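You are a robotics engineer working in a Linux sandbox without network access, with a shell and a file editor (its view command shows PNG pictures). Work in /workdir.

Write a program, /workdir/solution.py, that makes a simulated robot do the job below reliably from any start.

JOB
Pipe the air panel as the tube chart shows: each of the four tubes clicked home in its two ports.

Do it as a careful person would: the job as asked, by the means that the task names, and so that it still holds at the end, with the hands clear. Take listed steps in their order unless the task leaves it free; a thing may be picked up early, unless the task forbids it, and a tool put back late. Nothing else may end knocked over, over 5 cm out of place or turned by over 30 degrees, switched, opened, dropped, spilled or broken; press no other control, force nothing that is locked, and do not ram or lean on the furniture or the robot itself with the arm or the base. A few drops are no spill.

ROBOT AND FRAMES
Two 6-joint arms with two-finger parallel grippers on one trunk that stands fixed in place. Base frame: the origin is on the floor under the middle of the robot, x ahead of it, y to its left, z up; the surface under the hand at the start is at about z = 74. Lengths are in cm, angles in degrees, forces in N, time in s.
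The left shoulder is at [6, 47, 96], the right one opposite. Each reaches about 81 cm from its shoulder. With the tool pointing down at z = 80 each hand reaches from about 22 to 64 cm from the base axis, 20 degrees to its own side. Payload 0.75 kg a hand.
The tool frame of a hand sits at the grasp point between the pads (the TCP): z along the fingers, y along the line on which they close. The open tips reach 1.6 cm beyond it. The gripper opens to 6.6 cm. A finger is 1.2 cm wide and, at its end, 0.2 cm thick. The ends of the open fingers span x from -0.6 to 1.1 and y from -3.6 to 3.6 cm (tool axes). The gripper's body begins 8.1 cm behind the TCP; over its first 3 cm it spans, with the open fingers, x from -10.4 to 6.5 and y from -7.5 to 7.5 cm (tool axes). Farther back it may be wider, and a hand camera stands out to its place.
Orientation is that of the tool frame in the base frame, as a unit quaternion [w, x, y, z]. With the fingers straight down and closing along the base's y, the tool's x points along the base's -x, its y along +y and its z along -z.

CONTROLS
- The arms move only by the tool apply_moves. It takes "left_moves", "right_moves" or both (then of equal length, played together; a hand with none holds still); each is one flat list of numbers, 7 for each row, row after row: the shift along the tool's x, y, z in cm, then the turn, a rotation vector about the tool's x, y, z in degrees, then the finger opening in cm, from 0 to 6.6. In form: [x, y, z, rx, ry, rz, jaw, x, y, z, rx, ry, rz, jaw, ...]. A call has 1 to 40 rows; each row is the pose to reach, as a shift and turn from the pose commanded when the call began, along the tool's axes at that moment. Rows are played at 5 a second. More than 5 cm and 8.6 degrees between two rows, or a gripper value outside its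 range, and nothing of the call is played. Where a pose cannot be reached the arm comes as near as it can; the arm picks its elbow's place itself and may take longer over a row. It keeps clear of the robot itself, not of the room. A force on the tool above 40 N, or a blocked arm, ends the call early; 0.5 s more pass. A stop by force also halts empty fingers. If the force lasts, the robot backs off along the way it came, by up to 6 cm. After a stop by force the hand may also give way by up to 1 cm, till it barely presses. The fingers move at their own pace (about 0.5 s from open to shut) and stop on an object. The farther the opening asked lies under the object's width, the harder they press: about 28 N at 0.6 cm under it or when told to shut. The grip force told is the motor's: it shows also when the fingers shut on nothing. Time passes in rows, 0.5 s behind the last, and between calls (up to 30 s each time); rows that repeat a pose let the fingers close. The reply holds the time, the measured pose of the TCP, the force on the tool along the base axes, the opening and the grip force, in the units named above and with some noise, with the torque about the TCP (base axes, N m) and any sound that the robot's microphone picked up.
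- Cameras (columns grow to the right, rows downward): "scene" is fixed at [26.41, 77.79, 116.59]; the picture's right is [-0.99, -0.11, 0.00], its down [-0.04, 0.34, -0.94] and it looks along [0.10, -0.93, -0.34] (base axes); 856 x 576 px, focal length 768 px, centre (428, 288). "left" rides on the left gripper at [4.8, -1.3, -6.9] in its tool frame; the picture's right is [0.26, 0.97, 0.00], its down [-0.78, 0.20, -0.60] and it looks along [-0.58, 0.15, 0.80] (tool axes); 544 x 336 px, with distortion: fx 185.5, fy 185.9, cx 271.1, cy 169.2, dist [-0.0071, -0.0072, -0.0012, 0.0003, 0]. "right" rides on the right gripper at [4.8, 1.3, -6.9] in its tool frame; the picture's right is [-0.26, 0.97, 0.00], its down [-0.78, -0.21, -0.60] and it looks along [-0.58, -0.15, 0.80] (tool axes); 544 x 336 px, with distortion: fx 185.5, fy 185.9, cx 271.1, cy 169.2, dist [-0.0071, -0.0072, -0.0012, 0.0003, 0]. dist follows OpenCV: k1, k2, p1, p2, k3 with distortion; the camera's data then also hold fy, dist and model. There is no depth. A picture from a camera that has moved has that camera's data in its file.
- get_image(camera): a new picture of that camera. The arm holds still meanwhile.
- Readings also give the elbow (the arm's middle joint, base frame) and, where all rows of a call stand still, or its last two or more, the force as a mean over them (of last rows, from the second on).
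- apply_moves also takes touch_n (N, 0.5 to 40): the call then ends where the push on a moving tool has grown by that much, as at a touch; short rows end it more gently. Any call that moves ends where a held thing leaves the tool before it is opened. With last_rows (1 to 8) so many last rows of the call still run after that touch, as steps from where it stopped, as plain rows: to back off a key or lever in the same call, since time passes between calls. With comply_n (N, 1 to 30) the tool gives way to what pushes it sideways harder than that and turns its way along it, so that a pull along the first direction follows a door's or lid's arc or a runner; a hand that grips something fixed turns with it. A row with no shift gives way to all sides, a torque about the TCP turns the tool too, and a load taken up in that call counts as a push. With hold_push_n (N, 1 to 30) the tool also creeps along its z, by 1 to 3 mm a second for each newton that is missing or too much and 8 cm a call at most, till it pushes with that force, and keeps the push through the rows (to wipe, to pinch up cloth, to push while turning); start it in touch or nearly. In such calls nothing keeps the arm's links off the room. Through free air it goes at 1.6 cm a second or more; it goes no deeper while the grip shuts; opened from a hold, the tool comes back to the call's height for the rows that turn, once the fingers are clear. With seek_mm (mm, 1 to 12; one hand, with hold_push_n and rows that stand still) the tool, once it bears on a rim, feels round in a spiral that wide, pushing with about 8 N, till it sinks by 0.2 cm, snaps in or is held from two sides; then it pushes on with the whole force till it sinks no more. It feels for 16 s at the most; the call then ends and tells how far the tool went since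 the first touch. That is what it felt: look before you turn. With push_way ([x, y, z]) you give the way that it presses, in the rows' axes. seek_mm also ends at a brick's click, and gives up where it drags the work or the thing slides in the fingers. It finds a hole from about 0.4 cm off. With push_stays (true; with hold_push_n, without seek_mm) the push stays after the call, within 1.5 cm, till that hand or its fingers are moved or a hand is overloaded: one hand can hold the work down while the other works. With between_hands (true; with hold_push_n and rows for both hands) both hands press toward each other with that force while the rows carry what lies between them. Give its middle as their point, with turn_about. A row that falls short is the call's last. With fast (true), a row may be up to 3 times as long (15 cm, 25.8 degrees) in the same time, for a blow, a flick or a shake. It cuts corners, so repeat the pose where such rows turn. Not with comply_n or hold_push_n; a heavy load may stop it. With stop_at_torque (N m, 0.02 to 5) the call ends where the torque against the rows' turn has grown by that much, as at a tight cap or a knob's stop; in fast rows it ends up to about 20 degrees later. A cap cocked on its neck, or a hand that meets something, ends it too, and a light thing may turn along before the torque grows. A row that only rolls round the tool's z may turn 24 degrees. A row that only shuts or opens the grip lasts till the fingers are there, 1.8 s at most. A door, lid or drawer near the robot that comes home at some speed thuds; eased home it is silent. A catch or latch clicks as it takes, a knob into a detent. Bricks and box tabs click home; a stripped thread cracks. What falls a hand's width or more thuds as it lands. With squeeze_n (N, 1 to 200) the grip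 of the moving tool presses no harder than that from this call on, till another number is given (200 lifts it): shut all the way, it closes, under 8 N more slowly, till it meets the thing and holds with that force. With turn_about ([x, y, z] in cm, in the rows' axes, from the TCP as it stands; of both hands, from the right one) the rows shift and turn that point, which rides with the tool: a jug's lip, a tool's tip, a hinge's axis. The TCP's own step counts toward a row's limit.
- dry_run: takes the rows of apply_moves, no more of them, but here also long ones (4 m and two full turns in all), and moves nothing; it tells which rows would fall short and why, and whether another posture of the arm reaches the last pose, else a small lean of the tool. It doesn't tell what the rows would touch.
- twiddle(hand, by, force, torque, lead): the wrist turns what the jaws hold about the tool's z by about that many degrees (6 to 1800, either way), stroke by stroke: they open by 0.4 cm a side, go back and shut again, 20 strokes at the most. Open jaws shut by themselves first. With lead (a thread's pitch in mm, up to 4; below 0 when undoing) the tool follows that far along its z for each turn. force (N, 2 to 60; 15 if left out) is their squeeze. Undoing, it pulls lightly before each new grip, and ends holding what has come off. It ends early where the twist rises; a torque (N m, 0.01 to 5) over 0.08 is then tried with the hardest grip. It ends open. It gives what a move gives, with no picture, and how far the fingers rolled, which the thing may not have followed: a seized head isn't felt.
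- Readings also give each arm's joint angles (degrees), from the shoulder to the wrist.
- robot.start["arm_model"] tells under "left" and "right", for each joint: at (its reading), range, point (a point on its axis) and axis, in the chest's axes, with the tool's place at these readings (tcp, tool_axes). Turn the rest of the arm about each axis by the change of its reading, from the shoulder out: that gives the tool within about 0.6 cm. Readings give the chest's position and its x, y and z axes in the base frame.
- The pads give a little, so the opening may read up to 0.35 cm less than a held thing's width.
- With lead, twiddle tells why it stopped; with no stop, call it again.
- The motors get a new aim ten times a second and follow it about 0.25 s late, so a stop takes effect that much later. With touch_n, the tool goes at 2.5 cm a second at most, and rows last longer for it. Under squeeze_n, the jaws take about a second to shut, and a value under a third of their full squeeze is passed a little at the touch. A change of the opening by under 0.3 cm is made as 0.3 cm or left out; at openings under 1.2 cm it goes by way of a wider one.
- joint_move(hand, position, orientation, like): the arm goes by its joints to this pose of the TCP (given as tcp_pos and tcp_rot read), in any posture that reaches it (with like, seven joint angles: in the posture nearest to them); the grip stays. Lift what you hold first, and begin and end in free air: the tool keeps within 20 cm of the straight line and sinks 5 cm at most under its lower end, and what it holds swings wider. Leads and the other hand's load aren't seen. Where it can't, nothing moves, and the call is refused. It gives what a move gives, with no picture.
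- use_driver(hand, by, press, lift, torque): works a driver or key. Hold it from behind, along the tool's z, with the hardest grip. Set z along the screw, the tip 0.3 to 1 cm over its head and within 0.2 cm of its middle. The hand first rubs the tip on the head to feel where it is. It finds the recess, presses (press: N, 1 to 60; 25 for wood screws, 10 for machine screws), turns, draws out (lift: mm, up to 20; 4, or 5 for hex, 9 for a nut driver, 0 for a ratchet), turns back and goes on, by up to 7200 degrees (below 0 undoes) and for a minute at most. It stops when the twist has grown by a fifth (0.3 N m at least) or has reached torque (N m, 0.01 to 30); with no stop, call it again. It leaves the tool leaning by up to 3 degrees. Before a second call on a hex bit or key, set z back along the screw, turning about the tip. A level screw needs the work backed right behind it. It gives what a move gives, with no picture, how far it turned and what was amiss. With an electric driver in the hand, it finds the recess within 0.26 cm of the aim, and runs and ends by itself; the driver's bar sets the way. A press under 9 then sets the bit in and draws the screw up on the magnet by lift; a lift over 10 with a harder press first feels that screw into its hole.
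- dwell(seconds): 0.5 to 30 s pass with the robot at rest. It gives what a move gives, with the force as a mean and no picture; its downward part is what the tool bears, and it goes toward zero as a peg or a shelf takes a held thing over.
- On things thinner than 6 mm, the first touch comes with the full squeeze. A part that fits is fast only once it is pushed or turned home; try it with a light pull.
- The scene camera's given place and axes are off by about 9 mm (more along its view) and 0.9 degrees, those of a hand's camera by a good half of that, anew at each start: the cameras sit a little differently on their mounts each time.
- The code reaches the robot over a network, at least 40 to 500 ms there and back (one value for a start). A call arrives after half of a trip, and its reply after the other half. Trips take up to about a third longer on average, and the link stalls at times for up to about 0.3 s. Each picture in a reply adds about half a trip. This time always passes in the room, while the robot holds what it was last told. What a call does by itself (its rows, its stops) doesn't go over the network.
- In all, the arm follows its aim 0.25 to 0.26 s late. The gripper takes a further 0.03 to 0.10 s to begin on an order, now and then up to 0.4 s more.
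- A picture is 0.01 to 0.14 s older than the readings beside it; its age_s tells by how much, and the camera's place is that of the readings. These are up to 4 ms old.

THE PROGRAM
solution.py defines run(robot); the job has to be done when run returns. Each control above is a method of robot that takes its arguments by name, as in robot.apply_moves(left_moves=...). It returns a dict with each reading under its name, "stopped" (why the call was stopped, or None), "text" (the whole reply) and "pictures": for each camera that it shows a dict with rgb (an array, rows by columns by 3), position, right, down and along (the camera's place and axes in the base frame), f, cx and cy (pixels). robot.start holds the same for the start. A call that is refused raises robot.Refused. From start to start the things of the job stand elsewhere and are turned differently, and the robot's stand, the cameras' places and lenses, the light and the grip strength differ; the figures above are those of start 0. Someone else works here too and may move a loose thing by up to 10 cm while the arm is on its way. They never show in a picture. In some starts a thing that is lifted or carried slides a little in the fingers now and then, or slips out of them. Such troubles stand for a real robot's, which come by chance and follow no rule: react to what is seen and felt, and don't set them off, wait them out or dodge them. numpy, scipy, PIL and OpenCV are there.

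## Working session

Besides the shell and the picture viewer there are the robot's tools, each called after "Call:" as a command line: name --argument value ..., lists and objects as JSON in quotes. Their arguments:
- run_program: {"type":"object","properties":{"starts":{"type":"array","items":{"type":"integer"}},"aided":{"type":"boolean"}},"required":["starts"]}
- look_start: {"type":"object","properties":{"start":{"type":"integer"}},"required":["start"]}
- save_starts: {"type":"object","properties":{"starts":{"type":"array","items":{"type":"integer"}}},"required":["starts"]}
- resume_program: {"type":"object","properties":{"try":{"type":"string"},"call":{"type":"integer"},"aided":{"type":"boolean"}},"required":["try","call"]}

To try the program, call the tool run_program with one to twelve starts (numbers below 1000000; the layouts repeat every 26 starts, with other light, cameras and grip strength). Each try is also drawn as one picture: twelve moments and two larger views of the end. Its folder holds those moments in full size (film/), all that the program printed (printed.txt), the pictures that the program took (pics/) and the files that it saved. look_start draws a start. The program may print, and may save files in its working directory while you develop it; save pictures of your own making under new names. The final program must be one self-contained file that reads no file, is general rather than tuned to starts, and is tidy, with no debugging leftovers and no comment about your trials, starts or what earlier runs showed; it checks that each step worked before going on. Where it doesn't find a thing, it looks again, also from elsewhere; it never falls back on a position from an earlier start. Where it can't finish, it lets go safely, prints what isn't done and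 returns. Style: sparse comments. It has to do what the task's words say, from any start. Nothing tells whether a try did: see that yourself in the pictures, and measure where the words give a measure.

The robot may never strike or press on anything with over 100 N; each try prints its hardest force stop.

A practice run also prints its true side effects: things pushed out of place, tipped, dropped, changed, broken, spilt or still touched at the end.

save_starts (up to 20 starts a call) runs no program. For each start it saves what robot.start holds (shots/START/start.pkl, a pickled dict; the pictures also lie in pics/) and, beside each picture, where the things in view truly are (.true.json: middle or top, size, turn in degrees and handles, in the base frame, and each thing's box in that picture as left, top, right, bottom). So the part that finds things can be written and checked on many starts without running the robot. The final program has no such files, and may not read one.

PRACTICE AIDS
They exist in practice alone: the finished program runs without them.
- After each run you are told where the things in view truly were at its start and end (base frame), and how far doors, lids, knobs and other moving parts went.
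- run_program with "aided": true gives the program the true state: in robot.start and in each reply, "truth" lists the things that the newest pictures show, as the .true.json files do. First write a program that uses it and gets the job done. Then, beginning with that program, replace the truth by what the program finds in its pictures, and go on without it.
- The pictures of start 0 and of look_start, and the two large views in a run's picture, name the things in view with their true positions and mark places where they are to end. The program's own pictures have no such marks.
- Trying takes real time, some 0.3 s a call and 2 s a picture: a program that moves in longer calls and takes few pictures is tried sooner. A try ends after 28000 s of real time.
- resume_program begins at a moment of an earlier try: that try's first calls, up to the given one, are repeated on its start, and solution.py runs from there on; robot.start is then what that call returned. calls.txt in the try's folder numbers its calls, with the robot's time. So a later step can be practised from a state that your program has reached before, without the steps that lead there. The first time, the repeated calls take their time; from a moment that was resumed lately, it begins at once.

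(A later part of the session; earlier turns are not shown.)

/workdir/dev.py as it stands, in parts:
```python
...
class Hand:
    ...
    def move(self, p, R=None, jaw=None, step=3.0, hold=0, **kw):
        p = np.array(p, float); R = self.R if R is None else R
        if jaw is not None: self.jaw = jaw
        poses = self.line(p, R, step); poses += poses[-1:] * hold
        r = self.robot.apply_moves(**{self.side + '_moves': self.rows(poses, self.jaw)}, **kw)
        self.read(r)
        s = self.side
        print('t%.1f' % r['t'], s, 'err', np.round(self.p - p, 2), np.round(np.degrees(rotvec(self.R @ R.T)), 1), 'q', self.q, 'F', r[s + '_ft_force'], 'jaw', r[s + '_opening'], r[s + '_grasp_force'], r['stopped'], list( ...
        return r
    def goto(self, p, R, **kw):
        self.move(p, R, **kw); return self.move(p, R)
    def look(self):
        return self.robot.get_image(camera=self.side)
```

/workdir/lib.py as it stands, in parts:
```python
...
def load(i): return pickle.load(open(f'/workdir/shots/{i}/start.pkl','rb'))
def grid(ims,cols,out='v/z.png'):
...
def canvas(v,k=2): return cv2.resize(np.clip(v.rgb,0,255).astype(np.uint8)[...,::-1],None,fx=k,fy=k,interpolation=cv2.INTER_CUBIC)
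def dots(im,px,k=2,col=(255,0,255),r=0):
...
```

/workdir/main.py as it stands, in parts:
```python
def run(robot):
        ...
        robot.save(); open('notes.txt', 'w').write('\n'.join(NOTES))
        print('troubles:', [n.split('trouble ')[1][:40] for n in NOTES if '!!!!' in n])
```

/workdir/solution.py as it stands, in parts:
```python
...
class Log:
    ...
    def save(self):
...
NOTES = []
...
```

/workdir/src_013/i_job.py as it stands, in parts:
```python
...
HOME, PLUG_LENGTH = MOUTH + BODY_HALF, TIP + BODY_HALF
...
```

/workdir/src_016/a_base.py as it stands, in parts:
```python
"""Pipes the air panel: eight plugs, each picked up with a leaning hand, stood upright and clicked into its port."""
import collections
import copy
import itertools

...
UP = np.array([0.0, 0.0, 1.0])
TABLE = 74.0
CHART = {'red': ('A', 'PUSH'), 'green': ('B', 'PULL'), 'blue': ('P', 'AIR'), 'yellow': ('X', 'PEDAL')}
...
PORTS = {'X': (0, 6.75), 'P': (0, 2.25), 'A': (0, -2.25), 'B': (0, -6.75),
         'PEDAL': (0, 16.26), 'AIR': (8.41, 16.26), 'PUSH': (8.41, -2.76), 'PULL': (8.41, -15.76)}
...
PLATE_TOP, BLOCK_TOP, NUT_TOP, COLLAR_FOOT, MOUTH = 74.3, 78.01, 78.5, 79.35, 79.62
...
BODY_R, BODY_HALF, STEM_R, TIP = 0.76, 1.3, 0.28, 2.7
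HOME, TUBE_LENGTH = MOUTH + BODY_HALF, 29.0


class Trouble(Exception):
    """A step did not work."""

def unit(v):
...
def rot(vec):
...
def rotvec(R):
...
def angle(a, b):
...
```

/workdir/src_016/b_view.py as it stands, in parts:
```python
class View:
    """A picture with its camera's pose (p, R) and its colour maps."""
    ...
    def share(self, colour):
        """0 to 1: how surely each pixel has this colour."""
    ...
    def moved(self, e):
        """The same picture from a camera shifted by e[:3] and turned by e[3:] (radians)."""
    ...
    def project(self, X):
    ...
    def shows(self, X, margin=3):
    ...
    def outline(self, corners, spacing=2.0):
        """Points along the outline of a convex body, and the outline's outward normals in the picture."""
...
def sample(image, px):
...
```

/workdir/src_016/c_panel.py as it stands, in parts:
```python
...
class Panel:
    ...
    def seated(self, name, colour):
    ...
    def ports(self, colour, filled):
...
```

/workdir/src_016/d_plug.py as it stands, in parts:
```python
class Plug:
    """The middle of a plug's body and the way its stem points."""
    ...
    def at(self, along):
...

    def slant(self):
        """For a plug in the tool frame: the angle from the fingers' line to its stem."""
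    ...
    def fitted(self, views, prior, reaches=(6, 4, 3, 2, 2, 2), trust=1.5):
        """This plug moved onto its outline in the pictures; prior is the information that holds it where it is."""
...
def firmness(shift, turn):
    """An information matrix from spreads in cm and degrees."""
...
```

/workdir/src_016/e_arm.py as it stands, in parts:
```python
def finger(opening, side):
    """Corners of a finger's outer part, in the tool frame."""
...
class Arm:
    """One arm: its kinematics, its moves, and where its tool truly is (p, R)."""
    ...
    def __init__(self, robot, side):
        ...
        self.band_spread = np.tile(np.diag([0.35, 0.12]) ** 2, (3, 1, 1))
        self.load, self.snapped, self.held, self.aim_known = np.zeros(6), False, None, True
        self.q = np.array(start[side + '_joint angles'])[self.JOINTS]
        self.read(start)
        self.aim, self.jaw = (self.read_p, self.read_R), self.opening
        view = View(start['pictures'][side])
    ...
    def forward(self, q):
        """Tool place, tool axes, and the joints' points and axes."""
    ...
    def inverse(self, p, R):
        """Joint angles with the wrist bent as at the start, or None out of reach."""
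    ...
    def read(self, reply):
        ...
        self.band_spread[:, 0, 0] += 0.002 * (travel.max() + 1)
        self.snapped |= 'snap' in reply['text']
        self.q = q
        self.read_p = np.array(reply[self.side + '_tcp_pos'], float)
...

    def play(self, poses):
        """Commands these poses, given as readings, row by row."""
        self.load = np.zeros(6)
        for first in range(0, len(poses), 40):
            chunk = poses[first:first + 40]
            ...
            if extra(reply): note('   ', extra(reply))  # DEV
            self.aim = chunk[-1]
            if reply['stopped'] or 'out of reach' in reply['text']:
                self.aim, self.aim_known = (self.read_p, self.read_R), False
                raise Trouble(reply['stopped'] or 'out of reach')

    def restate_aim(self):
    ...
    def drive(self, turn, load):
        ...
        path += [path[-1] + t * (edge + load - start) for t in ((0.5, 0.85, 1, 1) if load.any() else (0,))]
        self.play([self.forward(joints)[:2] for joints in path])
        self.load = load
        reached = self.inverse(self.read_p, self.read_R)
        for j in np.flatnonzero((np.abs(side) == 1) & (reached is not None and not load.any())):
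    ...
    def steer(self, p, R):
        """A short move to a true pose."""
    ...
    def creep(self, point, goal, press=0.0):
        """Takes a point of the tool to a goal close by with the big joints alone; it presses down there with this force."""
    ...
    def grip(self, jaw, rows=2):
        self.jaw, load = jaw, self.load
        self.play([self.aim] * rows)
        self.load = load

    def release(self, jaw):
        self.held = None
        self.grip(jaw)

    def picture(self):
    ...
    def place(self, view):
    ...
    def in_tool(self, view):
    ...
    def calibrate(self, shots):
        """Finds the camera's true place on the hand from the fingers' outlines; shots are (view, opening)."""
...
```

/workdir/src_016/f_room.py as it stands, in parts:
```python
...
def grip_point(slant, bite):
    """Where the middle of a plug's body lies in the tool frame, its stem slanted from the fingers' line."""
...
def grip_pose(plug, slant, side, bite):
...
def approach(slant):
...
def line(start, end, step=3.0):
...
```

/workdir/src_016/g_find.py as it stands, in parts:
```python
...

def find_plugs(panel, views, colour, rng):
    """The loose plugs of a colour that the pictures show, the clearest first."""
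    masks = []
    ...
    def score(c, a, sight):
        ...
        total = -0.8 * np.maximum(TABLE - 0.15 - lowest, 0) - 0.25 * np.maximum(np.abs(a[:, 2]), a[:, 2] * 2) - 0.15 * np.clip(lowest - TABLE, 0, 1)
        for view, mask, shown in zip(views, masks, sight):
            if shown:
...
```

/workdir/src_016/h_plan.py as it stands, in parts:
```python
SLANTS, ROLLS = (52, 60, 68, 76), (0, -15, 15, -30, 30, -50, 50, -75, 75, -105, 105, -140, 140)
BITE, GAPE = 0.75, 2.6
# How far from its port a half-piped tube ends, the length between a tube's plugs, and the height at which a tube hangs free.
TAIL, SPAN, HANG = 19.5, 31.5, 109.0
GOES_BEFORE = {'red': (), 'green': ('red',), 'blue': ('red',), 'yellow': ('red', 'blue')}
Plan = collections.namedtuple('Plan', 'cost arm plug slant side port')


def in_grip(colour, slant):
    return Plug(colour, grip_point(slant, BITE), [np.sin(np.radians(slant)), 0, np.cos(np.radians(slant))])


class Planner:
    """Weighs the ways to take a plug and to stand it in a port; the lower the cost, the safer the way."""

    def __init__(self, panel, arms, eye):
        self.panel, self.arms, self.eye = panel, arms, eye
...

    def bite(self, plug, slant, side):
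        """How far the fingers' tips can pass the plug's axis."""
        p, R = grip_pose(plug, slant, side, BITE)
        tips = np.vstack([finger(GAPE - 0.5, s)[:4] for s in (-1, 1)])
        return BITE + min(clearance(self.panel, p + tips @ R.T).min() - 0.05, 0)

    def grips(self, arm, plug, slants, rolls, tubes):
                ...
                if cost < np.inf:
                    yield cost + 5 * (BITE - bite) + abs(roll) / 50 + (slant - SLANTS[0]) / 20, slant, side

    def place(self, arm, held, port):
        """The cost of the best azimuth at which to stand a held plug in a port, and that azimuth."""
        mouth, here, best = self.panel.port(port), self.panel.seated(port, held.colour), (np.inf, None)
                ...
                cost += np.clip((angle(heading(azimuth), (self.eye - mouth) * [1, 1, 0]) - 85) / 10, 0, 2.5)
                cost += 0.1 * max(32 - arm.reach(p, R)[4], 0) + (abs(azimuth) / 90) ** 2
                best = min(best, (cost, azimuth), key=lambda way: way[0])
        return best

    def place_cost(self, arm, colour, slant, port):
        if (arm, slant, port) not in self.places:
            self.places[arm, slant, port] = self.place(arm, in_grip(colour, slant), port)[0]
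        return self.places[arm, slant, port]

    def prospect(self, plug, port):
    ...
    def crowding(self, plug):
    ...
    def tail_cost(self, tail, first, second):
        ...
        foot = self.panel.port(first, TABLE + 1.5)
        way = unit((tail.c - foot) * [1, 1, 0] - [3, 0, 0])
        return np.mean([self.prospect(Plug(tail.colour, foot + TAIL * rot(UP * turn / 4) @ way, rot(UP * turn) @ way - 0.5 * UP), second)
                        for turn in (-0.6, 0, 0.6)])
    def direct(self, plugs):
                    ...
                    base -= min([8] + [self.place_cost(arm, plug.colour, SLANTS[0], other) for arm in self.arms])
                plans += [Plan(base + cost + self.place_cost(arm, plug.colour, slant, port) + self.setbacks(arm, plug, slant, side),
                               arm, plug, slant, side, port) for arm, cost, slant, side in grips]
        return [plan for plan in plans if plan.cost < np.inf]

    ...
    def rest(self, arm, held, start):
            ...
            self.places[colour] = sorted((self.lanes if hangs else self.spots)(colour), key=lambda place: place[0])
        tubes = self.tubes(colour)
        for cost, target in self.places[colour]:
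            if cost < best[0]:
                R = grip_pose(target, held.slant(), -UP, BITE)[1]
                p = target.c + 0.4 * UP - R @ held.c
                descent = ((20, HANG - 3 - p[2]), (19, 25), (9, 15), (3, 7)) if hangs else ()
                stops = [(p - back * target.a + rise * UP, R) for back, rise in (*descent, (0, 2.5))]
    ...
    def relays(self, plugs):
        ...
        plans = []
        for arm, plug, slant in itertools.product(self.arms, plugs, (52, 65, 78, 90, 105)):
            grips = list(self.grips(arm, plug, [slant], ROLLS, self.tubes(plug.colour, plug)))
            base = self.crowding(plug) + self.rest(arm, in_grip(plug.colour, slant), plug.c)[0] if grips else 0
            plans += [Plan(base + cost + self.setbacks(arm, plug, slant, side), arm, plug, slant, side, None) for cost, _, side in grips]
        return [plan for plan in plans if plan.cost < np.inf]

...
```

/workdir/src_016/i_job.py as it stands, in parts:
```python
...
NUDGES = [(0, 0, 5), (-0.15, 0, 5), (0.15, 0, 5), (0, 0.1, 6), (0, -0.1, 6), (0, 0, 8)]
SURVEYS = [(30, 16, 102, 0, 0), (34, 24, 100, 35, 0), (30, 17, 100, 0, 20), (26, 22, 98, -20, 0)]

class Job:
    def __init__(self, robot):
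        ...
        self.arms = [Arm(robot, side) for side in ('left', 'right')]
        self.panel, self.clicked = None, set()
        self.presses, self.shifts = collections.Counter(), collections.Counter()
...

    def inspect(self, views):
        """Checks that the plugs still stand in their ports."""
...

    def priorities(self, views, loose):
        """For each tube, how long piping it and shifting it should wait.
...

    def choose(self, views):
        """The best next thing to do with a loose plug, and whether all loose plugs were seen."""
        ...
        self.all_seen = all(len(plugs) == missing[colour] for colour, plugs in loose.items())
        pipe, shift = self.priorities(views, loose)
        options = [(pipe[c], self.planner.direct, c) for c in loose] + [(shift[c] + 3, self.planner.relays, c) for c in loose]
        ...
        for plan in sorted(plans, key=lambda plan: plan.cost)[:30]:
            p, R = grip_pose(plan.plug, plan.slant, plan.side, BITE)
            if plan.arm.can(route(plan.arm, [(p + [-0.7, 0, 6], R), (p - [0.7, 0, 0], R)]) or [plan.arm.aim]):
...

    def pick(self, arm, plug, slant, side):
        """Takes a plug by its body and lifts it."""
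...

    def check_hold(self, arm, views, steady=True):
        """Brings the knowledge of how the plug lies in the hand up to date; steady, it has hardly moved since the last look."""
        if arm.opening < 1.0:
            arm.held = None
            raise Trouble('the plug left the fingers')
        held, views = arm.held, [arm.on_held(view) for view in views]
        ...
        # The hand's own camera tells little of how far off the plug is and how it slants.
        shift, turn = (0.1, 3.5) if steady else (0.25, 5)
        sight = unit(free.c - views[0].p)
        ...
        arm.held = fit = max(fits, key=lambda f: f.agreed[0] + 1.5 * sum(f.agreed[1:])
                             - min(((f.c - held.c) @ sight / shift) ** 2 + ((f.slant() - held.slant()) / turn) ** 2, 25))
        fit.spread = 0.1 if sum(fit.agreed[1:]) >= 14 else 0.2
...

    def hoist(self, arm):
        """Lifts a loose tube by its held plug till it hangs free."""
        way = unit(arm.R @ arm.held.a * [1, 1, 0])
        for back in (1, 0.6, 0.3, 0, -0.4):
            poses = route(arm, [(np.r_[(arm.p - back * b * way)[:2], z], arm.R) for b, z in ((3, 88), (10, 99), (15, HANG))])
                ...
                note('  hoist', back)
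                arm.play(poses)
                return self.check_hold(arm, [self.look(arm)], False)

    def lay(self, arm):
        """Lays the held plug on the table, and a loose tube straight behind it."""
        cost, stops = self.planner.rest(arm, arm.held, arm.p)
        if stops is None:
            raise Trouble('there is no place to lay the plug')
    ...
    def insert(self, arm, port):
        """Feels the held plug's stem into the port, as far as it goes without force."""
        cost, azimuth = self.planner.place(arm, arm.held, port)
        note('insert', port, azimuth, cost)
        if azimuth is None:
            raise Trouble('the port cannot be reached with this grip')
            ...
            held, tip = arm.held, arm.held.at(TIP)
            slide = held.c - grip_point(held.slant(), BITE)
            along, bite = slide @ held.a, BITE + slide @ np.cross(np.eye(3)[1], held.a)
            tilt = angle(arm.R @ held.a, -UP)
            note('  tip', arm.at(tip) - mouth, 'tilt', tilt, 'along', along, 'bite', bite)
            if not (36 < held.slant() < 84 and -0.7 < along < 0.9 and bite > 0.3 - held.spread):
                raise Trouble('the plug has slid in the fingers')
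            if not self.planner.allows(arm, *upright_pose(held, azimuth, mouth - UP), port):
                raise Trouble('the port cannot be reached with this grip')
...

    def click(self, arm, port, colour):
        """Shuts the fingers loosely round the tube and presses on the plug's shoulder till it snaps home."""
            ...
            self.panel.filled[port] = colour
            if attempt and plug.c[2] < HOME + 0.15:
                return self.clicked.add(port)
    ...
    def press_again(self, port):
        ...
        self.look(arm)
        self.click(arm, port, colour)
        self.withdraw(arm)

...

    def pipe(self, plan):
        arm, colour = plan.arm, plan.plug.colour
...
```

```bash
cd /workdir && grep -h ' grip 0' runs/01[3-6]*/notes.txt | head; grep -h -o "heard.*pop.*" runs/01[3-6]*/notes.txt; cat t9.py; python3 - <<'E'
import re
def sub(f,a,b,n=1):
    s=open(f).read(); assert s.count(a)>=1,(f,a); assert n!=1 or s.count(a)==1,(f,a,s.count(a)); open(f,'w').write(s.replace(a,b))
f='src/e_arm.py'
sub(f,"self.load, self.snapped, self.held, self.aim_known = np.zeros(6), False, None, True","self.load, self.snapped, self.pops, self.held, self.aim_known = np.zeros(6), False, 0, None, True")
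sub(f,"self.aim, self.jaw = (self.read_p, self.read_R), self.opening","self.aim, self.jaw = (self.read_p, self.read_R), OPEN")
sub(f,"        self.snapped |= 'snap' in reply['text']\n","        heard = ' '.join(line for line in reply['text'].split('\\n') if line.startswith('heard'))\n        self.snapped |= 'snap' in heard\n        self.pops += heard.count('pop')\n")
sub(f,'''    def play(self, poses):
        """Commands these poses, given as readings, row by row."""
        self.load = np.zeros(6)
        for first''','''    def play(self, poses, load=np.zeros(6)):
        """Commands these poses, given as readings, row by row; the last one includes this load."""
        poses = [pose for start, end in zip([self.aim] + poses, poses) for pose in line(start, end, 4.5) or [end]]
        for first''')
sub(f,'''            self.aim = chunk[-1]
            if reply['stopped'] or 'out of reach' in reply['text']:
                self.aim, self.aim_known = (self.read_p, self.read_R), False
                raise Trouble(reply['stopped'] or 'out of reach')
''','''            self.aim, self.load = chunk[-1], load
            why = reply['stopped'] or 'out of reach' * ('out of reach' in reply['text'])
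            if why:
                self.aim, self.load = (self.read_p, self.read_R), np.zeros(6)
                # A tube that slides through loosely shut fingers stops a move, too.
                if 'left the tool' in why and self.held is None:
                    return
                self.aim_known = False
                raise Trouble(why)
''')
sub(f,'''        self.play([self.forward(joints)[:2] for joints in path])
        self.load = load
''','''        self.play([self.forward(joints)[:2] for joints in path], load)
''')
sub(f,'''        self.jaw, load = jaw, self.load
        self.play([self.aim] * rows)
        self.load = load

    def release(self, jaw):
        self.held = None
        self.grip(jaw)
''','''        self.jaw = jaw
        self.play([self.aim] * rows, self.load)

    def release(self):
        """Eases off any push and opens the fingers."""
        self.held = None
        if self.load.any():
            self.creep(np.zeros(3), self.p, 1.0)
        self.grip(GAPE)
''')
f='src/a_base.py'
sub(f,"HOME, TUBE_LENGTH = MOUTH + BODY_HALF, 29.0\n","HOME, TUBE_LENGTH = MOUTH + BODY_HALF, 29.0\n\n# The fingers' openings, and how far their tips pass a plug's axis.\nOPEN, GAPE, BITE = 6.6, 2.6, 0.75\n")
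f='src/d_plug.py'
sub(f,"    def slant(self):",'''    def moved(self, along):
        return Plug(self.colour, self.at(along), self.a)

    def slant(self):''')
f='src/h_plan.py'
sub(f,"BITE, GAPE = 0.75, 2.6\n","")
sub(f,"Plan = collections.namedtuple('Plan', 'cost arm plug slant side port')","# With no port the plug is only laid elsewhere; it may then be held by its tube, so far back.\nPlan = collections.namedtuple('Plan', 'cost arm plug slant side port back')")
sub(f,'''def in_grip(colour, slant):
    return Plug(colour, grip_point(slant, BITE), [np.sin(np.radians(slant)), 0, np.cos(np.radians(slant))])
''','''def in_grip(colour, slant):
    return Plug(colour, grip_point(slant, BITE), [np.sin(np.radians(slant)), 0, np.cos(np.radians(slant))])


def trail(axis):
    """1 or -1 if the tube of a plug that points this way lies to its right or left, else 0."""
    return int(np.round(axis[1]))
''')
sub(f,'''    def bite(self, plug, slant, side):
        """How far the fingers' tips can pass the plug's axis."""
        p, R = grip_pose(plug, slant, side, BITE)
        tips = np.vstack([finger(GAPE - 0.5, s)[:4] for s in (-1, 1)])
        return BITE + min(''','''    def bite(self, plug, slant, side, most=BITE):
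        """How far the fingers' tips can pass the plug's axis."""
        p, R = grip_pose(plug, slant, side, most)
        tips = np.vstack([finger(GAPE - 0.5, s)[:4] for s in (-1, 1)])
        return most + min(''')
sub(f,'''    def place(self, arm, held, port):
        """The cost of the best azimuth at which to stand a held plug in a port, and that azimuth."""''','''    def place(self, arm, held, port, trails=0):
        """The cost of the best azimuth at which to stand a held plug in a port, and that azimuth.

        A hand that comes round to the side on which a loose tube trails sweeps it behind the panel."""''')
sub(f,"+ (abs(azimuth) / 90) ** 2\n","+ (abs(azimuth) / 90) ** 2\n                cost += 0 if bows else max(trails * azimuth - 30, 0) / 12\n")
sub(f,'''    def place_cost(self, arm, colour, slant, port):
        if (arm, slant, port) not in self.places:
            self.places[arm, slant, port] = self.place(arm, in_grip(colour, slant), port)[0]
        return self.places[arm, slant, port]
''','''    def place_cost(self, arm, colour, slant, port, trails=0):
        key = arm, slant, port, trails
        if key not in self.places:
            self.places[key] = self.place(arm, in_grip(colour, slant), port, trails)[0]
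        return self.places[key]
''')
sub(f,'''        way = unit((tail.c - foot) * [1, 1, 0] - [3, 0, 0])
''','''        way = rot(UP * -0.15 * trail(tail.a)) @ unit((tail.c - foot) * [1, 1, 0])
''')
sub(f,'''                plans += [Plan(base + cost + self.place_cost(arm, plug.colour, slant, port) + self.setbacks(arm, plug, slant, side),
                               arm, plug, slant, side, port) for arm, cost, slant, side in grips]
''','''                plans += [Plan(base + cost + self.place_cost(arm, plug.colour, slant, port, trail(plug.a))
                               + self.setbacks(arm, plug, slant, side), arm, plug, slant, side, port, 0) for arm, cost, slant, side in grips]
''')
sub(f,'''        tubes = self.tubes(colour)
        for cost, target in self.places[colour]:
            if cost < best[0]:
                R = grip_pose(target, held.slant(), -UP, BITE)[1]
                p = target.c + 0.4 * UP - R @ held.c
''','''        tubes, slant = self.tubes(colour), max(held.slant(), SLANTS[0])
        slant = slant if hangs else max(slant, min(held.slant() + 30, 88))
        for cost, target in self.places[colour]:
            if cost < best[0]:
                R = grip_pose(target, slant, -UP, BITE)[1]
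                p = target.c + 0.4 * UP - R @ held.c
                p[2] = max(p[2], TABLE + STEM_R + 0.4 - R[2] @ held.at(TIP))
''')
sub(f,'''        for arm, plug, slant in itertools.product(self.arms, plugs, (52, 65, 78, 90, 105)):
            grips = list(self.grips(arm, plug, [slant], ROLLS, self.tubes(plug.colour, plug)))
            base = self.crowding(plug) + self.rest(arm, in_grip(plug.colour, slant), plug.c)[0] if grips else 0
            plans += [Plan(base + cost + self.setbacks(arm, plug, slant, side), arm, plug, slant, side, None) for cost, _, side in grips]
''','''        holds = [(0, slant) for slant in (52, 65, 78, 90, 105)] + [(3.5, 40), (3.5, 58), (3.5, 76), (5.5, 40), (5.5, 58)]
        for arm, plug, (back, slant) in itertools.product(self.arms, plugs, holds):
            handle = plug.moved(-back)
            grips = list(self.grips(arm, handle, [slant], ROLLS, self.tubes(plug.colour, handle)))
            if grips:
                base = (back > 0) * 4 + back / 3 + self.crowding(handle) + self.rest(arm, in_grip(plug.colour, slant).moved(back), plug.c)[0]
                plans += [Plan(base + cost + self.setbacks(arm, plug, slant, side), arm, plug, slant, side, None, back) for cost, _, side in grips]
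''')
sub(f,"+ (slant - SLANTS[0]) / 20, slant, side","+ abs(slant - SLANTS[0]) / 20, slant, side")
E
grep -n "6\.6\|release(" src/*.py
```

```text
heard: pop']
heard: pop']
heard: pop', 'stops so far: 1, the hardest at 59 N']
from lib import *
import sys
for i in map(int,sys.argv[1:]) if sys.argv[1:] else range(26):
    class F:
        start=load(i); Refused=KeyError
        def dry_run(**kw): return {'text':''}
    NOTES.clear(); t0=time.time(); j=Job(F); v=j.locate(); t1=time.time(); w=j.choose(v)
    if w.port: x=j.planner.place(w.arm,in_grip(w.plug.colour,w.slant),w.port)
    else:
        c,s=j.planner.rest(w.arm,in_grip(w.plug.colour,w.slant),w.plug.c); x=('%.1f'%c,s[-1][0],s[-1][1]@in_grip('',w.slant).a)
    print(i,j.panel.origin[:2].round(),'%.1f'%w.cost,w.arm.side,w.plug.colour,w.plug.c.round(),w.slant,w.port,*x,j.all_seen,'%.1f'%(time.time()-t1))
src/a_base.py:35:OPEN, GAPE, BITE = 6.6, 2.6, 0.75
src/e_arm.py:203:    def release(self):
src/i_job.py:88:                    if arm.jaw < 6.6:
src/i_job.py:89:                        arm.grip(6.6, 1)
src/i_job.py:241:        arm.release(GAPE)
src/i_job.py:388:        arm.release(GAPE)
src/i_job.py:395:            for step in (self.lay, lambda a: a.release(GAPE), self.withdraw):
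```

```bash
cd /workdir && grep -h -B1 -A3 "left the fingers\|missed the plug" runs/01[3-6]*/notes.txt | cut -c1-140 | head -40; python3 - <<'E'
import pickle,glob
for d in glob.glob('runs/01[3-6]*/log.pkl'):
    L=pickle.load(open(d,'rb'))
    for i,(n,k,r) in enumerate(L):
        if n=='apply_moves':
            s='left' if 'left_moves' in k else 'right'
            if k[s+'_moves'][-1]==0 and r[s+'_opening']<1.2: print(d,i,r[s+'_opening'],r[s+'_grasp_force'],r['stopped'])
E
```

```text
379 p100 762s   look left 0 [0.00 0.00 0.00]
379 p100 762s !!!! trouble the plug left the fingers
381 p100 766s   path [0.30 0.36 0.36 0.42 0.48 0.57] 10
384 p100 770s   path [0.33 0.33] 11
388 p102 774s   look left 125 [0.04 0.05 0.03]
--
471 p127 832s   look left 135 [0.04 0.04 0.09]
472 p128 832s !!!! trouble the plug left the fingers
474 p128 836s   path [0.27 0.33 0.39 0.45 0.48 0.51] 9
477 p128 839s   path [0.33 0.33] 11
481 p130 842s   look left 123 [0.04 0.05 0.07]
runs/016_start5/log.pkl 470 0.36 33.0 None
runs/015_start14/log.pkl 291 0.0 22.4 stopped in row 24 (right hand): the held thing left the tool; the commanded pose is now the measured one
runs/015_start1/log.pkl 378 0.44 27.9 None
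```

```bash
cd /workdir && python3 - <<'E'
def sub(f,a,b,n=1):
    s=open(f).read(); assert s.count(a)>=1,(f,a); assert n!=1 or s.count(a)==1,(f,a,s.count(a)); open(f,'w').write(s.replace(a,b))
f='src/e_arm.py'
sub(f,'''the last one includes this load."""''','''the last one includes this load. Tells whether all were played."""''')
sub(f,'''                if 'left the tool' in why and self.held is None:
                    return
                self.aim_known = False
                raise Trouble(why)
''','''                if 'left the tool' in why and self.held is None:
                    return False
                self.aim_known = False
                raise Trouble(why)
        return True
''')
sub(f,'''        self.play([self.forward(joints)[:2] for joints in path], load)
        reached = self.inverse(self.read_p, self.read_R)
        for j in np.flatnonzero((np.abs(side) == 1) & (reached is not None and not load.any())):
''','''        free = self.play([self.forward(joints)[:2] for joints in path], load) and not load.any()
        reached = self.inverse(self.read_p, self.read_R)
        for j in np.flatnonzero((np.abs(side) == 1) & (free and reached is not None)):
''')
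sub(f,'''    def release(self):''','''    def holds(self):
        """What the shut fingers are on, by their opening."""
        return None if self.jaw or not 0.2 < self.opening < 1.6 else 'plug' if self.opening > 1.1 else 'tube'

    def release(self):''')
f='src/i_job.py'
sub(f,"SURVEYS = [(30, 16, 102, 0, 0), (34, 24, 100, 35, 0), (30, 17, 100, 0, 20), (26, 22, 98, -20, 0)]",
      "# Where the right hand looks from, the left one mirroring it: place, azimuth and lean.\nSURVEYS = [(30, 16, 102, 0, 0), (34, 24, 100, 35, 0), (30, 17, 100, 0, 20), (49, 27, 99, 80, 0), (26, 22, 98, -20, 0), (44, 15, 104, 20, -10)]")
sub(f,"if arm.jaw < 6.6:\n                        arm.grip(6.6, 1)","if arm.jaw < OPEN:\n                        arm.grip(OPEN, 1)")
a=open(f).read(); i=a.index("    def inspect(self"); j=a.index("    def priorities(self")
a=a[:i]+'''    def missed(self, port, views):
        """Whether more pictures show the port bare than with its plug."""
        colour = self.panel.filled[port]
        X = np.array([self.panel.seated(port, colour).at(t) for t in np.linspace(-0.9, 0.7, 6)])
        shares = [{c: sample(view.share(c), view.project(X)).mean() for c in CHART} for view in views if view.shows(X).all()]
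        note('  seat', port, np.array([s[colour] for s in shares]), np.array([sum(s.values()) for s in shares]))
        return sum(sum(s.values()) < 0.3 for s in shares) > sum(s[colour] > 0.7 for s in shares)

    def inspect(self, views):
        """Checks that the plugs still stand in their ports; from more sides if one is missed or was heard to pop out."""
        filled = self.panel.filled
        if any(arm.pops for arm in self.arms) or any(self.missed(port, views) for port in filled):
            views = self.survey(1)[1:] + self.survey(2) + views[1:]
            lost = [port for port in filled if self.missed(port, views)]
            for port in lost:
                note('!!!! trouble gone', port)
                del filled[port]
            heights = {port: self.panel.seated(port, colour).fitted(views, firmness([0.15, 0.15, 0.5], 4), (4, 3, 2, 2)).c[2]
                       for port, colour in filled.items()}
            doubts = max(sum(arm.pops for arm in self.arms) - len(lost), 0)
            self.clicked -= {*lost, *sorted(heights, key=heights.get, reverse=True)[:doubts]}
            note('  heights', heights, doubts)
            for arm in self.arms:
                arm.pops = 0
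        return views

    def loose_plugs(self, views):
        """The plugs of each unfinished tube that are in no port. One that stands in its port counts as put there."""
        loose = {}
        for colour in CHART:
            plugs = find_plugs(self.panel, views, colour, self.rng, self.misled) if self.panel.ports(colour, False) else []
            for plug, port in itertools.product(list(plugs), self.panel.ports(colour, False)):
                if np.linalg.norm(plug.c - self.panel.port(port, HOME + 0.3)) < 1.0 and plug.a[2] < -0.8:
                    self.panel.filled[port] = colour
                    plugs.remove(plug)
            if self.panel.ports(colour, False):
                loose[colour] = plugs[:len(self.panel.ports(colour, False))]
                note('found', colour, *[(p.c, p.a, round(p.cover, 2)) for p in loose[colour]])
        return loose

'''+a[j:]
i=a.index("    def choose(self"); j=a.index("        pipe, shift = self.priorities")
a=a[:i]+'''    def choose(self, views, loose):
        """The best next thing to do with one of the loose plugs."""
        self.planner.update(views, loose)
'''+a[j:]
i=a.index("    def pick(self"); j=a.index("    def check_hold(self")
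a=a[:i]+'''    def pick(self, plan):
        """Takes a plug by its body, or by its tube, and lifts it."""
        _, arm, plug, slant, side, _, back = plan
        bite, way = self.planner.bite(plug.moved(-back), slant, side, 1.3 if back else BITE), approach(slant)
        p, R = grip_pose(plug.moved(-back), slant, side, bite)
        arm.jaw = 4.0
        self.travel(arm, [[(p - 5.5 * R @ way, R)]], (93, 99), self.planner.tubes(plug.colour, plug.moved(-back)))
        for spread in (1.3, 0.6, 0.6, 0.6, 0.6):
            plug = find_again(plug, self.look(arm), self.rng, spread)
            if plug is None:
                self.misled.append(plan.plug)
                raise Trouble('the plug is not where it was')
            p, R = grip_pose(plug.moved(-back), slant, side, bite)
            off = R.T @ (p - arm.p) - 2.2 * way
            note('  plug', plug.c, plug.a, plug.cover, 'off', off, np.degrees(rotvec(R @ arm.R.T)))
            if np.linalg.norm(off) < 0.8 and np.linalg.norm(rotvec(R @ arm.R.T)) < 0.1:
                break
            if not self.planner.allows(arm, p + max(plan.plug.c[2] - plug.c[2], 0) * UP, R):
                raise Trouble('the plug cannot be taken this way')
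            arm.jaw = GAPE
            arm.steer(p - 2.2 * R @ way, R)
        else:
            raise Trouble('the hand did not settle at the plug')
        point, goal, way = grip_point(slant, bite), plug.at(-back), R @ way
        if abs(off[1]) > 0.2:
            arm.creep(point, goal - 1.9 * way)
        arm.steer(p - 0.5 * way, R)
        note('  down', arm.at(point) - goal)
        if (goal - arm.at(point)) @ way > 1.1:
            raise Trouble('something is in the way of the fingers')
        if bite < BITE:
            arm.creep(point, goal + 0.05 * UP, 2.0)
        else:
            arm.creep(point, goal)
        note('  down', arm.at(point) - goal, arm.force)
        arm.grip(0)
        note('  grip', arm.opening)
        if arm.holds() != ('tube' if back else 'plug'):
            raise Trouble('the fingers missed the plug')
        arm.held = Plug(plug.colour, arm.R.T @ (plug.c - arm.p) * [1, 0, 1], arm.R.T @ plug.a * [1, 0, 1])
        arm.steer(arm.p - way + 2 * UP, arm.R)
        if not back:
            self.check_hold(arm, [self.look(arm)], False)

'''+a[j:]
i=a.index("    def pipe(self")
a=a[:i]+'''    def carry_out(self, plan):
        arm, colour = plan.arm, plan.plug.colour
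        note('==== pipe', arm.side, colour, plan.plug.c, plan.slant, plan.side, plan.port, plan.cost, plan.back)
        self.make_room(arm)
        self.pick(plan)
        if plan.port is None:
            self.shifts[colour] += 1
            return self.lay(arm)
        arm.snapped = False
        self.insert(arm, plan.port)
        arm.release()
        self.click(arm, plan.port, colour, True)
        self.withdraw(arm)

    def recover(self):
        """Lays down what a hand holds, and frees the fingers."""
        for arm in self.arms:
            for step in (self.lay, Arm.release, self.withdraw):
                try:
                    if arm.held and arm.holds() if step == self.lay else arm.p[2] < 95 or arm.jaw < GAPE:
                        step(arm)
                except Trouble as trouble:
                    note('!!!! trouble recover', trouble)

    def work(self):
        views, looks = self.locate(), 0
        for _ in range(90):
            if self.robot.t > CAP: break  # DEV
            views = self.inspect(views)
            loose = self.loose_plugs(views)
            unsure = [port for port in self.panel.filled if port not in self.clicked and self.presses[port] < 4]
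            plan = None if unsure else self.choose(views, loose)
            if not unsure and (not loose or plan is None and looks >= 2 * len(SURVEYS)):
                break
            if not unsure:
                unseen = any(len(plugs) < len(self.panel.ports(colour, False)) for colour, plugs in loose.items())
                if plan is None or looks < (len(SURVEYS) - 1 if plan.cost > 20 else 2 if plan.cost > 15 or unseen else 0):
                    looks += 1
                    views = self.survey(looks) + views[1:5]
                    continue
            try:
                self.press_again(unsure[0]) if unsure else self.carry_out(plan)
                views = self.survey(0)
            except Trouble as trouble:
                note('!!!! trouble', trouble)
                if unsure:
                    self.presses[unsure[0]] += 1
                else:
                    self.planner.failures.append(plan)
                self.recover()
                views = self.survey(0) + self.survey(1 + len(self.planner.failures) % 2)[1:]
            looks = 0
        print('not clicked:', [name for name in PORTS if name not in self.clicked])

'''
open(f,'w').write(a)
sub(f,"self.panel, self.clicked = None, set()","self.panel, self.clicked, self.misled = None, set(), []")
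sub(f,"p, R = grip_pose(plan.plug, plan.slant, plan.side, BITE)","p, R = grip_pose(plan.plug.moved(-plan.back), plan.slant, plan.side, BITE)")
sub(f,'''        if arm.opening < 1.0:
            arm.held = None
''','''        if arm.holds() != 'plug':
            arm.held = arm.held.moved(2)
''')
sub(f,"shift, turn = (0.1, 3.5) if steady else (0.25, 5)","shift, turn, surprise = (0.1, 3.5, 25) if steady else (0.25, 5, 10)")
sub(f,"/ turn) ** 2, 25))","/ turn) ** 2, surprise))")
sub(f,'''                arm.play(poses)
                return self.check_hold(arm, [self.look(arm)], False)
''','''                arm.play(poses)
                break
        if arm.holds() == 'plug':
            self.check_hold(arm, [self.look(arm)], False)
''')
sub(f,'''        cost, stops = self.planner.rest(arm, arm.held, arm.p)
''','''        if not self.panel.ports(arm.held.colour, True):
            self.hoist(arm)
        cost, stops = self.planner.rest(arm, arm.held, arm.p)
''')
sub(f,"        arm.release(GAPE)\n        self.withdraw(arm)\n\n    def insert","        arm.release()\n        self.withdraw(arm)\n\n    def insert")
sub(f,'''        cost, azimuth = self.planner.place(arm, arm.held, port)
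        note('insert', port, azimuth, cost)
''','''        self.check_grip(arm.held)
        cost, azimuth = self.planner.place(arm, arm.held, port, trail(arm.R @ arm.held.a))
        note('insert', port, azimuth, cost)
''')
sub(f,'''            slide = held.c - grip_point(held.slant(), BITE)
            along, bite = slide @ held.a, BITE + slide @ np.cross(np.eye(3)[1], held.a)
            tilt = angle(arm.R @ held.a, -UP)
            note('  tip', arm.at(tip) - mouth, 'tilt', tilt, 'along', along, 'bite', bite)
            if not (36 < held.slant() < 84 and -0.7 < along < 0.9 and bite > 0.3 - held.spread):
                raise Trouble('the plug has slid in the fingers')
''','''            tilt = angle(arm.R @ held.a, -UP)
            note('  tip', arm.at(tip) - mouth, 'tilt', tilt)
            self.check_grip(held)
''')
sub(f,'''    def hoist(self, arm):''','''    @staticmethod
    def check_grip(held):
        """Whether the plug lies in the fingers well enough to be put in a port."""
        slide = held.c - grip_point(held.slant(), BITE)
        along, bite = slide @ held.a, BITE + slide @ np.cross(np.eye(3)[1], held.a)
        if not (36 < held.slant() < 84 and -0.7 < along < 0.9 and bite > 0.3 - held.spread):
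            note('  along', along, 'bite', bite)
            raise Trouble('the plug has slid in the fingers')

    def hoist(self, arm):''')
sub(f,"def click(self, arm, port, colour):","def click(self, arm, port, colour, fresh):")
sub(f,"if attempt and plug.c[2] < HOME + 0.15:","if (attempt or not fresh) and plug.c[2] < HOME + 0.25:")
sub(f,"        self.click(arm, port, colour)\n","        self.click(arm, port, colour, False)\n")
f='src/g_find.py'
sub(f,'''def find_plugs(panel, views, colour, rng):
    """The loose plugs of a colour that the pictures show, the clearest first."""''','''def find_plugs(panel, views, colour, rng, misled):
    """The loose plugs of a colour that the pictures show, the clearest first. Places that misled before count less."""''')
sub(f,'''        for view, mask, shown in zip(views, masks, sight):''','''        total -= 0.15 * sum(np.linalg.norm(c - plug.c, axis=1) < 1.5 for plug in misled if plug.colour == colour)
        for view, mask, shown in zip(views, masks, sight):''')
sub('t9.py',"w=j.choose(v)","w=j.choose(v,j.loose_plugs(v))")
sub('t9.py',"w.port)\n    else","w.port,trail(w.plug.a))\n    else")
sub('t9.py',"j.all_seen,","w.back,")
E
(OMP_NUM_THREADS=1 python3 t9.py $(seq 0 12) > /tmp/a.txt 2>&1 & OMP_NUM_THREADS=1 python3 t9.py $(seq 13 25) > /tmp/b.txt 2>&1; wait); cat /tmp/a.txt /tmp/b.txt
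```

```text
0 [47. -1.] 1.9 right red [38.  9. 75.] 52 A 0.8067420479412024 15 0 2.7
1 [47.  9.] 3.7 left red [41. 31. 75.] 52 A 0.9926317096227386 30 0 2.6
2 [47. -5.] -4.6 right green [40. -5. 76.] 65 None 1.3 [ 26.6  -29.87  78.46] [ 0. -1. -0.] 0 4.1
3 [46. -0.] 2.4 right red [39.  4. 75.] 68 A 0.6974999619425486 30 0 2.7
4 [47. -0.] 2.2 right red [38.  8. 75.] 60 A 0.693861964927005 25 0 2.8
5 [47. 10.] 2.3 left red [39. 16. 75.] 52 A 0.7040512029414172 30 0 2.2
6 [52.  9.] 5.4 right red [ 46. -16.  75.] 68 A 3.5203605620024216 25 0 2.5
7 [47. -1.] 5.8 right blue [ 43. -26.  75.] 52 None 2.2 [34.01  8.24 78.3 ] [0. 1. 0.] 0 3.8
8 [47. 10.] -3.4 left green [28.  9. 75.] 65 None 2.4 [30.57 -4.58 78.46] [ 0. -1. -0.] 0 3.9
9 [47. -5.] 4.4 left red [37. 15. 75.] 52 A 3.131651764493447 -20 0 2.4
10 [ 47. -10.] 2.1 right red [39.  4. 75.] 60 A 0.8392946462544264 25 0 2.4
11 [48. -1.] -2.9 left blue [39. 20. 75.] 52 None 3.4 [40.46 -6.5  78.3 ] [ 0. -1.  0.] 0 3.8
12 [47. -5.] 2.3 left red [40. 19. 75.] 68 A 0.782090083100657 -30 0 2.7
13 [52. 10.] 3.5 right red [ 46. -15.  75.] 76 A 1.3521896630364811 35 0 1.9
14 [ 47. -10.] 1.8 right red [35. 12. 75.] 52 A 0.5662574757804464 -35 0 2.5
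15 [47.  9.] 1.5 left red [37. 30. 75.] 52 A 0.5749073014417188 25 0 2.3
16 [52. 10.] 3.5 right red [ 42. -11.  75.] 76 A 1.272393494645058 35 0 2.3
17 [48.  5.] 5.4 left blue [33. -6. 75.] 52 None 1.7 [32.98 -1.13 78.3 ] [ 0. -1.  0.] 0 3.9
18 [47. -0.] 2.2 right red [ 37. -25.  75.] 52 A 1.2997945058922364 -25 0 3.1
19 [47.  5.] 8.8 left blue [32. 26. 75.] 52 None 5.3 [40.09 -1.08 78.3 ] [ 0. -1.  0.] 0 4.4
20 [52. 10.] 6.7 left red [44. 22. 75.] 52 PUSH 1.086001211303692 -65 0 2.3
21 [47. -6.] 6.4 right green [31. -3. 75.] 52 None 2.9 [39.83  9.18 78.3 ] [0. 1. 0.] 0 4.3
22 [47.  0.] 4.1 left red [39. 21. 75.] 60 A 2.8420113445582214 5 0 2.7
23 [47. -1.] 3.8 left red [38. 24. 75.] 52 A 2.9411309398544994 -20 0 3.6
24 [47.  5.] 4.7 left red [38. 20. 75.] 52 A 1.1158896732829147 -80 0 3.1
25 [ 47. -11.] 5.1 right red [37. 14. 75.] 60 A 0.9235511944682798 25 0 3.1
```

```bash
cd /workdir && python3 - <<'E'
def sub(f,a,b,n=1):
    s=open(f).read(); assert s.count(a)>=1,(f,a); assert n!=1 or s.count(a)==1,(f,a,s.count(a)); open(f,'w').write(s.replace(a,b))
f='src/i_job.py'
sub(f,'''        if arm.holds() == 'plug':
            self.check_hold(arm, [self.look(arm)], False)
''','''        if arm.holds() == 'plug':
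            with contextlib.suppress(Trouble):
                self.check_hold(arm, [self.look(arm)], False)
''')
sub(f,'''        way = unit(arm.R @ arm.held.a * [1, 1, 0])
''','''        x, y, z = arm.R @ arm.held.a
        way = unit([x + abs(z) / 2, y, 0])
''')
sub('src/a_base.py',"import collections\n","import collections\nimport contextlib\n")
E
cat > resume.py <<'E'
class Fresh:
    def __init__(self, robot):
        self.r = robot; s = pickle.loads(START); pics = {}
        for c in ('scene', 'left', 'right'):
            r = robot.get_image(camera=c); pics[c] = r['pictures'][c]
        self.start = {**s, **r, 'pictures': pics}
    def __getattr__(self, n): return getattr(self.r, n)
def run(robot):
    global CAP
    robot = Log(Fresh(robot)); CAP = robot.start['t'] + SPAN_T
    try:
        job = Job(robot)
        locate = job.locate
        def located():
            v = locate(); job.panel.filled.update(FILLED); job.clicked |= set(FILLED); return v
        job.locate = located
        job.work()
    except Exception:
        note(traceback.format_exc()); print(traceback.format_exc()[-400:])
    finally:
        robot.save(); open('notes.txt', 'w').write('\n'.join(NOTES))
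        print('troubles:', [n.split('trouble ')[1][:40] for n in NOTES if '!!!!' in n][:20])
E
sed -i "s/if '!!!!' in n\])/if '!!!!' in n][:20])/" main.py
./mk.sh resume.py 016_start3 && echo "FILLED = {'A': 'red'}; SPAN_T = 200" >> solution.py; sed -n 44,54p runs/016_start3/calls.txt | cut -c1-100
```

```text
44 105.9 s apply_moves
45 106.5 s dry_run
46 113.1 s apply_moves
47 114.4 s apply_moves
48 114.8 s dry_run
49 117.8 s apply_moves
50 118.2 s get_image
51 118.9 s get_image
52 119.8 s get_image
53 123.6 s dry_run
54 124.0 s dry_run
```

Call:
resume_program --try "016_start3" --call 49 --aided true

```text
start 3: the program ran to its end; ended at 226 s after 56 calls; force stops 0; side effects: none; picture: runs/017_start3/film.png
truly, at the start (base frame, cm): blue air tube middle [33.8, 8.7, 74.7]; blue tube plug middle [34.8, 25.0, 74.7], turned -4.0 degrees; blue tube plug middle [32.5, -7.7, 74.8], turned 88.0 degrees; yellow air tube middle [25.2, -1.4, 74.4]; yellow tube plug middle [25.7, 15.0, 74.7], turned 4.0 degrees; yellow tube plug middle [24.0, -17.8, 74.7], turned 5.0 degrees; red air tube middle [38.5, -11.7, 74.4]; red tube plug middle [39.8, 4.6, 74.7], turned 2.0 degrees; red tube plug middle [37.1, -28.1, 74.7], turned -1.0 degrees; green air tube middle [34.1, -2.2, 74.4]; green tube plug middle [31.8, 14.1, 74.7], turned -173.0 degrees; green tube plug middle [36.5, -18.4, 74.7], turned 11.0 degrees; service box middle [40.5, 47.5, 75.8], turned -90.0 degrees; magnet ring middle [28.5, -44.5, 74.4], turned -90.0 degrees; stepped seal middle [38.5, -44.5, 74.5], turned -90.0 degrees; cylinder barrel middle [50.0, -44.5, 78.8], turned -90.0 degrees
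truly, at the end (base frame, cm): blue air tube middle [33.8, 8.7, 74.7]; blue tube plug middle [34.8, 25.0, 74.7], turned -4.0 degrees; blue tube plug middle [32.5, -7.7, 74.8], turned 88.0 degrees; yellow air tube middle [25.2, -1.4, 74.4]; yellow tube plug middle [25.7, 15.0, 74.7], turned 4.0 degrees; yellow tube plug middle [24.0, -17.8, 74.7], turned 4.0 degrees; red air tube middle [52.5, -10.3, 84.2]; red tube plug middle [47.3, -2.5, 80.2], turned -100.0 degrees; red tube plug middle [53.7, -21.3, 75.5], turned -16.0 degrees; green air tube middle [34.1, -2.2, 74.4]; green tube plug middle [31.8, 14.1, 74.7], turned -173.0 degrees; green tube plug middle [36.5, -18.4, 74.7], turned 11.0 degrees; magnet ring middle [28.5, -44.5, 74.4], turned -90.0 degrees; stepped seal middle [38.5, -44.5, 74.5], turned -90.0 degrees; cylinder barrel middle [50.0, -44.5, 78.8], turned -90.0 degrees; bumper ring middle [26.8, -58.0, 74.4], turned -90.0 degrees
not clicked: ['X', 'P', 'A', 'B', 'PEDAL', 'AIR', 'PUSH', 'PULL']
troubles: ['gone A', 'the plug is not where it was']
```

```bash
cd /workdir && cut -c1-220 runs/017_start3/notes.txt; ls runs/017_start3/pics | head -40
```

```text
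  0 p0   0s init left 101 [0.36 0.58 1.63]
  0 p0   0s init right 103 [0.16 -0.47 0.41]
  0 p0   0s panel [46.93 -0.45 0.00] -0.67 [0.07 1.70 0.88 0.01 -0.01 0.00]
  0 p0   0s   seat A [1.00 0.00 0.00] [1.00 0.00 0.00]
  0 p0   0s   path [0.21 0.21] 7
  2 p0 125s   path [0.27 0.27] 9
  6 p2 128s   look left 21 [0.00 0.00 0.00]
  7 p3 128s   look right 10 [0.00 0.00 0.00]
  7 p3 128s   path [0.48 0.48 0.51 0.51 0.63 0.66] 16
  9 p3 136s   path [0.39 0.39] 13
 13 p5 140s   look left 6 [0.00 0.00 0.00]
 14 p6 140s   look right 35 [1.10 1.35 0.96]
 14 p6 140s   seat A [0.10 1.00 0.00 0.00 0.00 0.00] [0.10 1.00 0.00 0.16 0.00 0.00]
 14 p6 140s !!!! trouble gone A
 14 p6 140s   heights {} 0
 14 p6 140s found red
 14 p6 140s found green ([31.80 13.48 74.76] [-0.06 1.00 0.00] 1.45) ([35.90 -17.85 74.76] [0.15 -0.99 -0.00] 1.43)
 14 p6 140s found blue ([32.21 -6.86 74.76] [-0.07 -1.00 0.00] 1.62) ([34.86 24.24 74.76] [0.09 1.00 -0.00] 1.45)
 14 p6 140s found yellow ([23.58 -17.11 74.76] [-0.02 -1.00 0.00] 1.08) ([25.60 14.57 74.76] [0.08 1.00 -0.00] 0.73)
 14 p6 140s prio {'red': 25, 'green': 40, 'blue': 15, 'yellow': 15} {'red': -10, 'green': 40, 'blue': 15, 'yellow': 15} {('green', 'blue'): 2}
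 15 p6 140s   path [0.48 0.51 0.54 0.57 0.63 0.66] 16
 17 p6 154s   path [0.51 0.51] 17
 21 p8 159s   look left 21 [0.00 0.00 0.00]
 22 p9 159s   look right 30 [1.49 0.91 0.58]
 22 p9 159s found red
 22 p9 159s found green ([31.60 13.45 74.76] [-0.14 0.99 0.00] 0.70)
 22 p9 159s found blue ([34.60 24.10 74.76] [0.09 1.00 -0.00] 0.84) ([32.08 -6.98 74.76] [-0.12 -0.99 0.00] 0.80)
 22 p9 159s found yellow ([23.45 -16.88 74.76] [0.03 -1.00 -0.00] 1.10) ([25.46 14.40 74.76] [0.11 0.99 0.00] 0.59)
 22 p9 159s prio {'red': 25, 'green': 65, 'blue': 15, 'yellow': 15} {'red': -10, 'green': 15, 'blue': -10, 'yellow': 15} {('green', 'blue'): 3}
 23 p9 159s   path [0.48 0.54 0.54 0.57 0.66 0.69] 16
 25 p9 172s   path [0.39 0.39] 13
 29 p11 176s   look left 42 [3.03 2.22 0.47]
 30 p12 176s   look right 7 [0.00 0.00 0.00]
 30 p12 176s found red ([52.06 -13.17 74.95] [-0.49 0.87 -0.05] 0.89)
 30 p12 176s found green ([35.84 -17.55 74.76] [0.21 -0.98 -0.00] 1.56) ([31.67 13.44 74.76] [-0.17 0.99 0.00] 0.70)
 30 p12 176s found blue ([31.96 -6.95 74.76] [-0.09 -1.00 -0.00] 1.26) ([34.48 24.29 74.76] [0.06 1.00 0.00] 0.81)
 30 p12 176s found yellow ([23.52 -17.17 74.76] [-0.01 -1.00 -0.00] 1.10) ([25.39 14.23 74.76] [-0.01 1.00 0.00] 0.59)
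 30 p12 176s prio {'red': 25, 'green': 40, 'blue': 15, 'yellow': 15} {'red': -10, 'green': 40, 'blue': 15, 'yellow': 15} {('green', 'blue'): 2}
 31 p12 176s ==== pipe right blue [31.96 -6.95 74.76] 68 [0.00 0.00 -1.00] P 17.77 0
 31 p12 176s   path [0.51] 17
 33 p12 190s   path [0.81 0.90 0.93 0.96 1.82 1.91] 27
 36 p13 197s   look right 0 [0.00 0.00 0.00]
 36 p13 197s !!!! trouble the plug is not where it was
 38 p13 202s   path [0.84 0.84 0.90 0.93 0.96 0.99] 28
 41 p13 210s   path [0.39 0.39] 13
 45 p15 214s   look left 24 [0.00 0.00 0.00]
 46 p16 214s   look right 14 [0.00 0.00 0.00]
 46 p16 214s   path [0.36 0.36 0.39 0.42 0.42 0.42] 12
 48 p16 221s   path [0.24 0.24] 8
 52 p18 224s   look left 42 [-0.02 -0.07 -0.14]
 53 p19 224s   look right 14 [0.00 0.00 0.00]
067_scene.json
067_scene.png
068_left.json
068_left.png
069_right.json
069_right.png
075_scene.json
075_scene.png
076_left.json
076_left.png
077_right.json
077_right.png
083_scene.json
083_scene.png
084_left.json
084_left.png
085_right.json
085_right.png
093_scene.json
093_scene.png
094_left.json
094_left.png
095_right.json
095_right.png
102_scene.json
102_scene.png
103_left.json
103_left.png
104_right.json
104_right.png
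111_right.json
111_right.png
121_scene.json
121_scene.png
122_left.json
122_left.png
123_right.json
123_right.png
128_scene.json
128_scene.png
```

```bash
cd /workdir && cat > c1.py <<'E'
from lib import *
a=pickle.load(open('runs/016_start3/log.pkl','rb'))[0][2]; b=pickle.load(open('runs/017_start3/log.pkl','rb'))[0][2]
ims=[]
for s in (a,b):
    class F: start=s
    for side in('left','right'):
        arm=Arm(F,side); v=View(s['pictures'][side]); n=arm.calibrate([(v,arm.opening)])
        print(side,n,arm.opening,arm.told_mount[0],arm.mount[0]-arm.told_mount[0],np.degrees(rotvec(arm.mount[1]@arm.told_mount[1].T)),arm.kink,np.linalg.norm(arm.forward(arm.q)[0]-arm.read_p))
        im=canvas(v,1); l=arm.in_tool(arm.place(v))
        for sd in(-1,1): dots(im,l.project(l.outline(finger(arm.opening,sd),3)[0]),1)
        ims.append(im)
grid(ims,2)
E
python3 c1.py
```

```text
left 114 6.6 [ 4.5  -1.26 -6.64] [ 0.91 -0.07 -1.28] [-0.1  -0.23  0.06] 11.220705712317296 0.06363958606584737
right 125 6.6 [ 4.84  1.18 -6.94] [ 0.42 -0.33 -0.4 ] [ 0.29  0.04 -0.37] 11.219066851795443 0.04829674543665533
left 0 6.6 [12.27 -3.05 -8.69] [0. 0. 0.] [0. 0. 0.] 11.220705712317296 0.06363958606584737
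right 1 6.6 [ 4.71  2.34 -0.2 ] [0.   0.01 0.  ] [-0.  0. -0.] 11.219066851795443 0.04829674543665533
```

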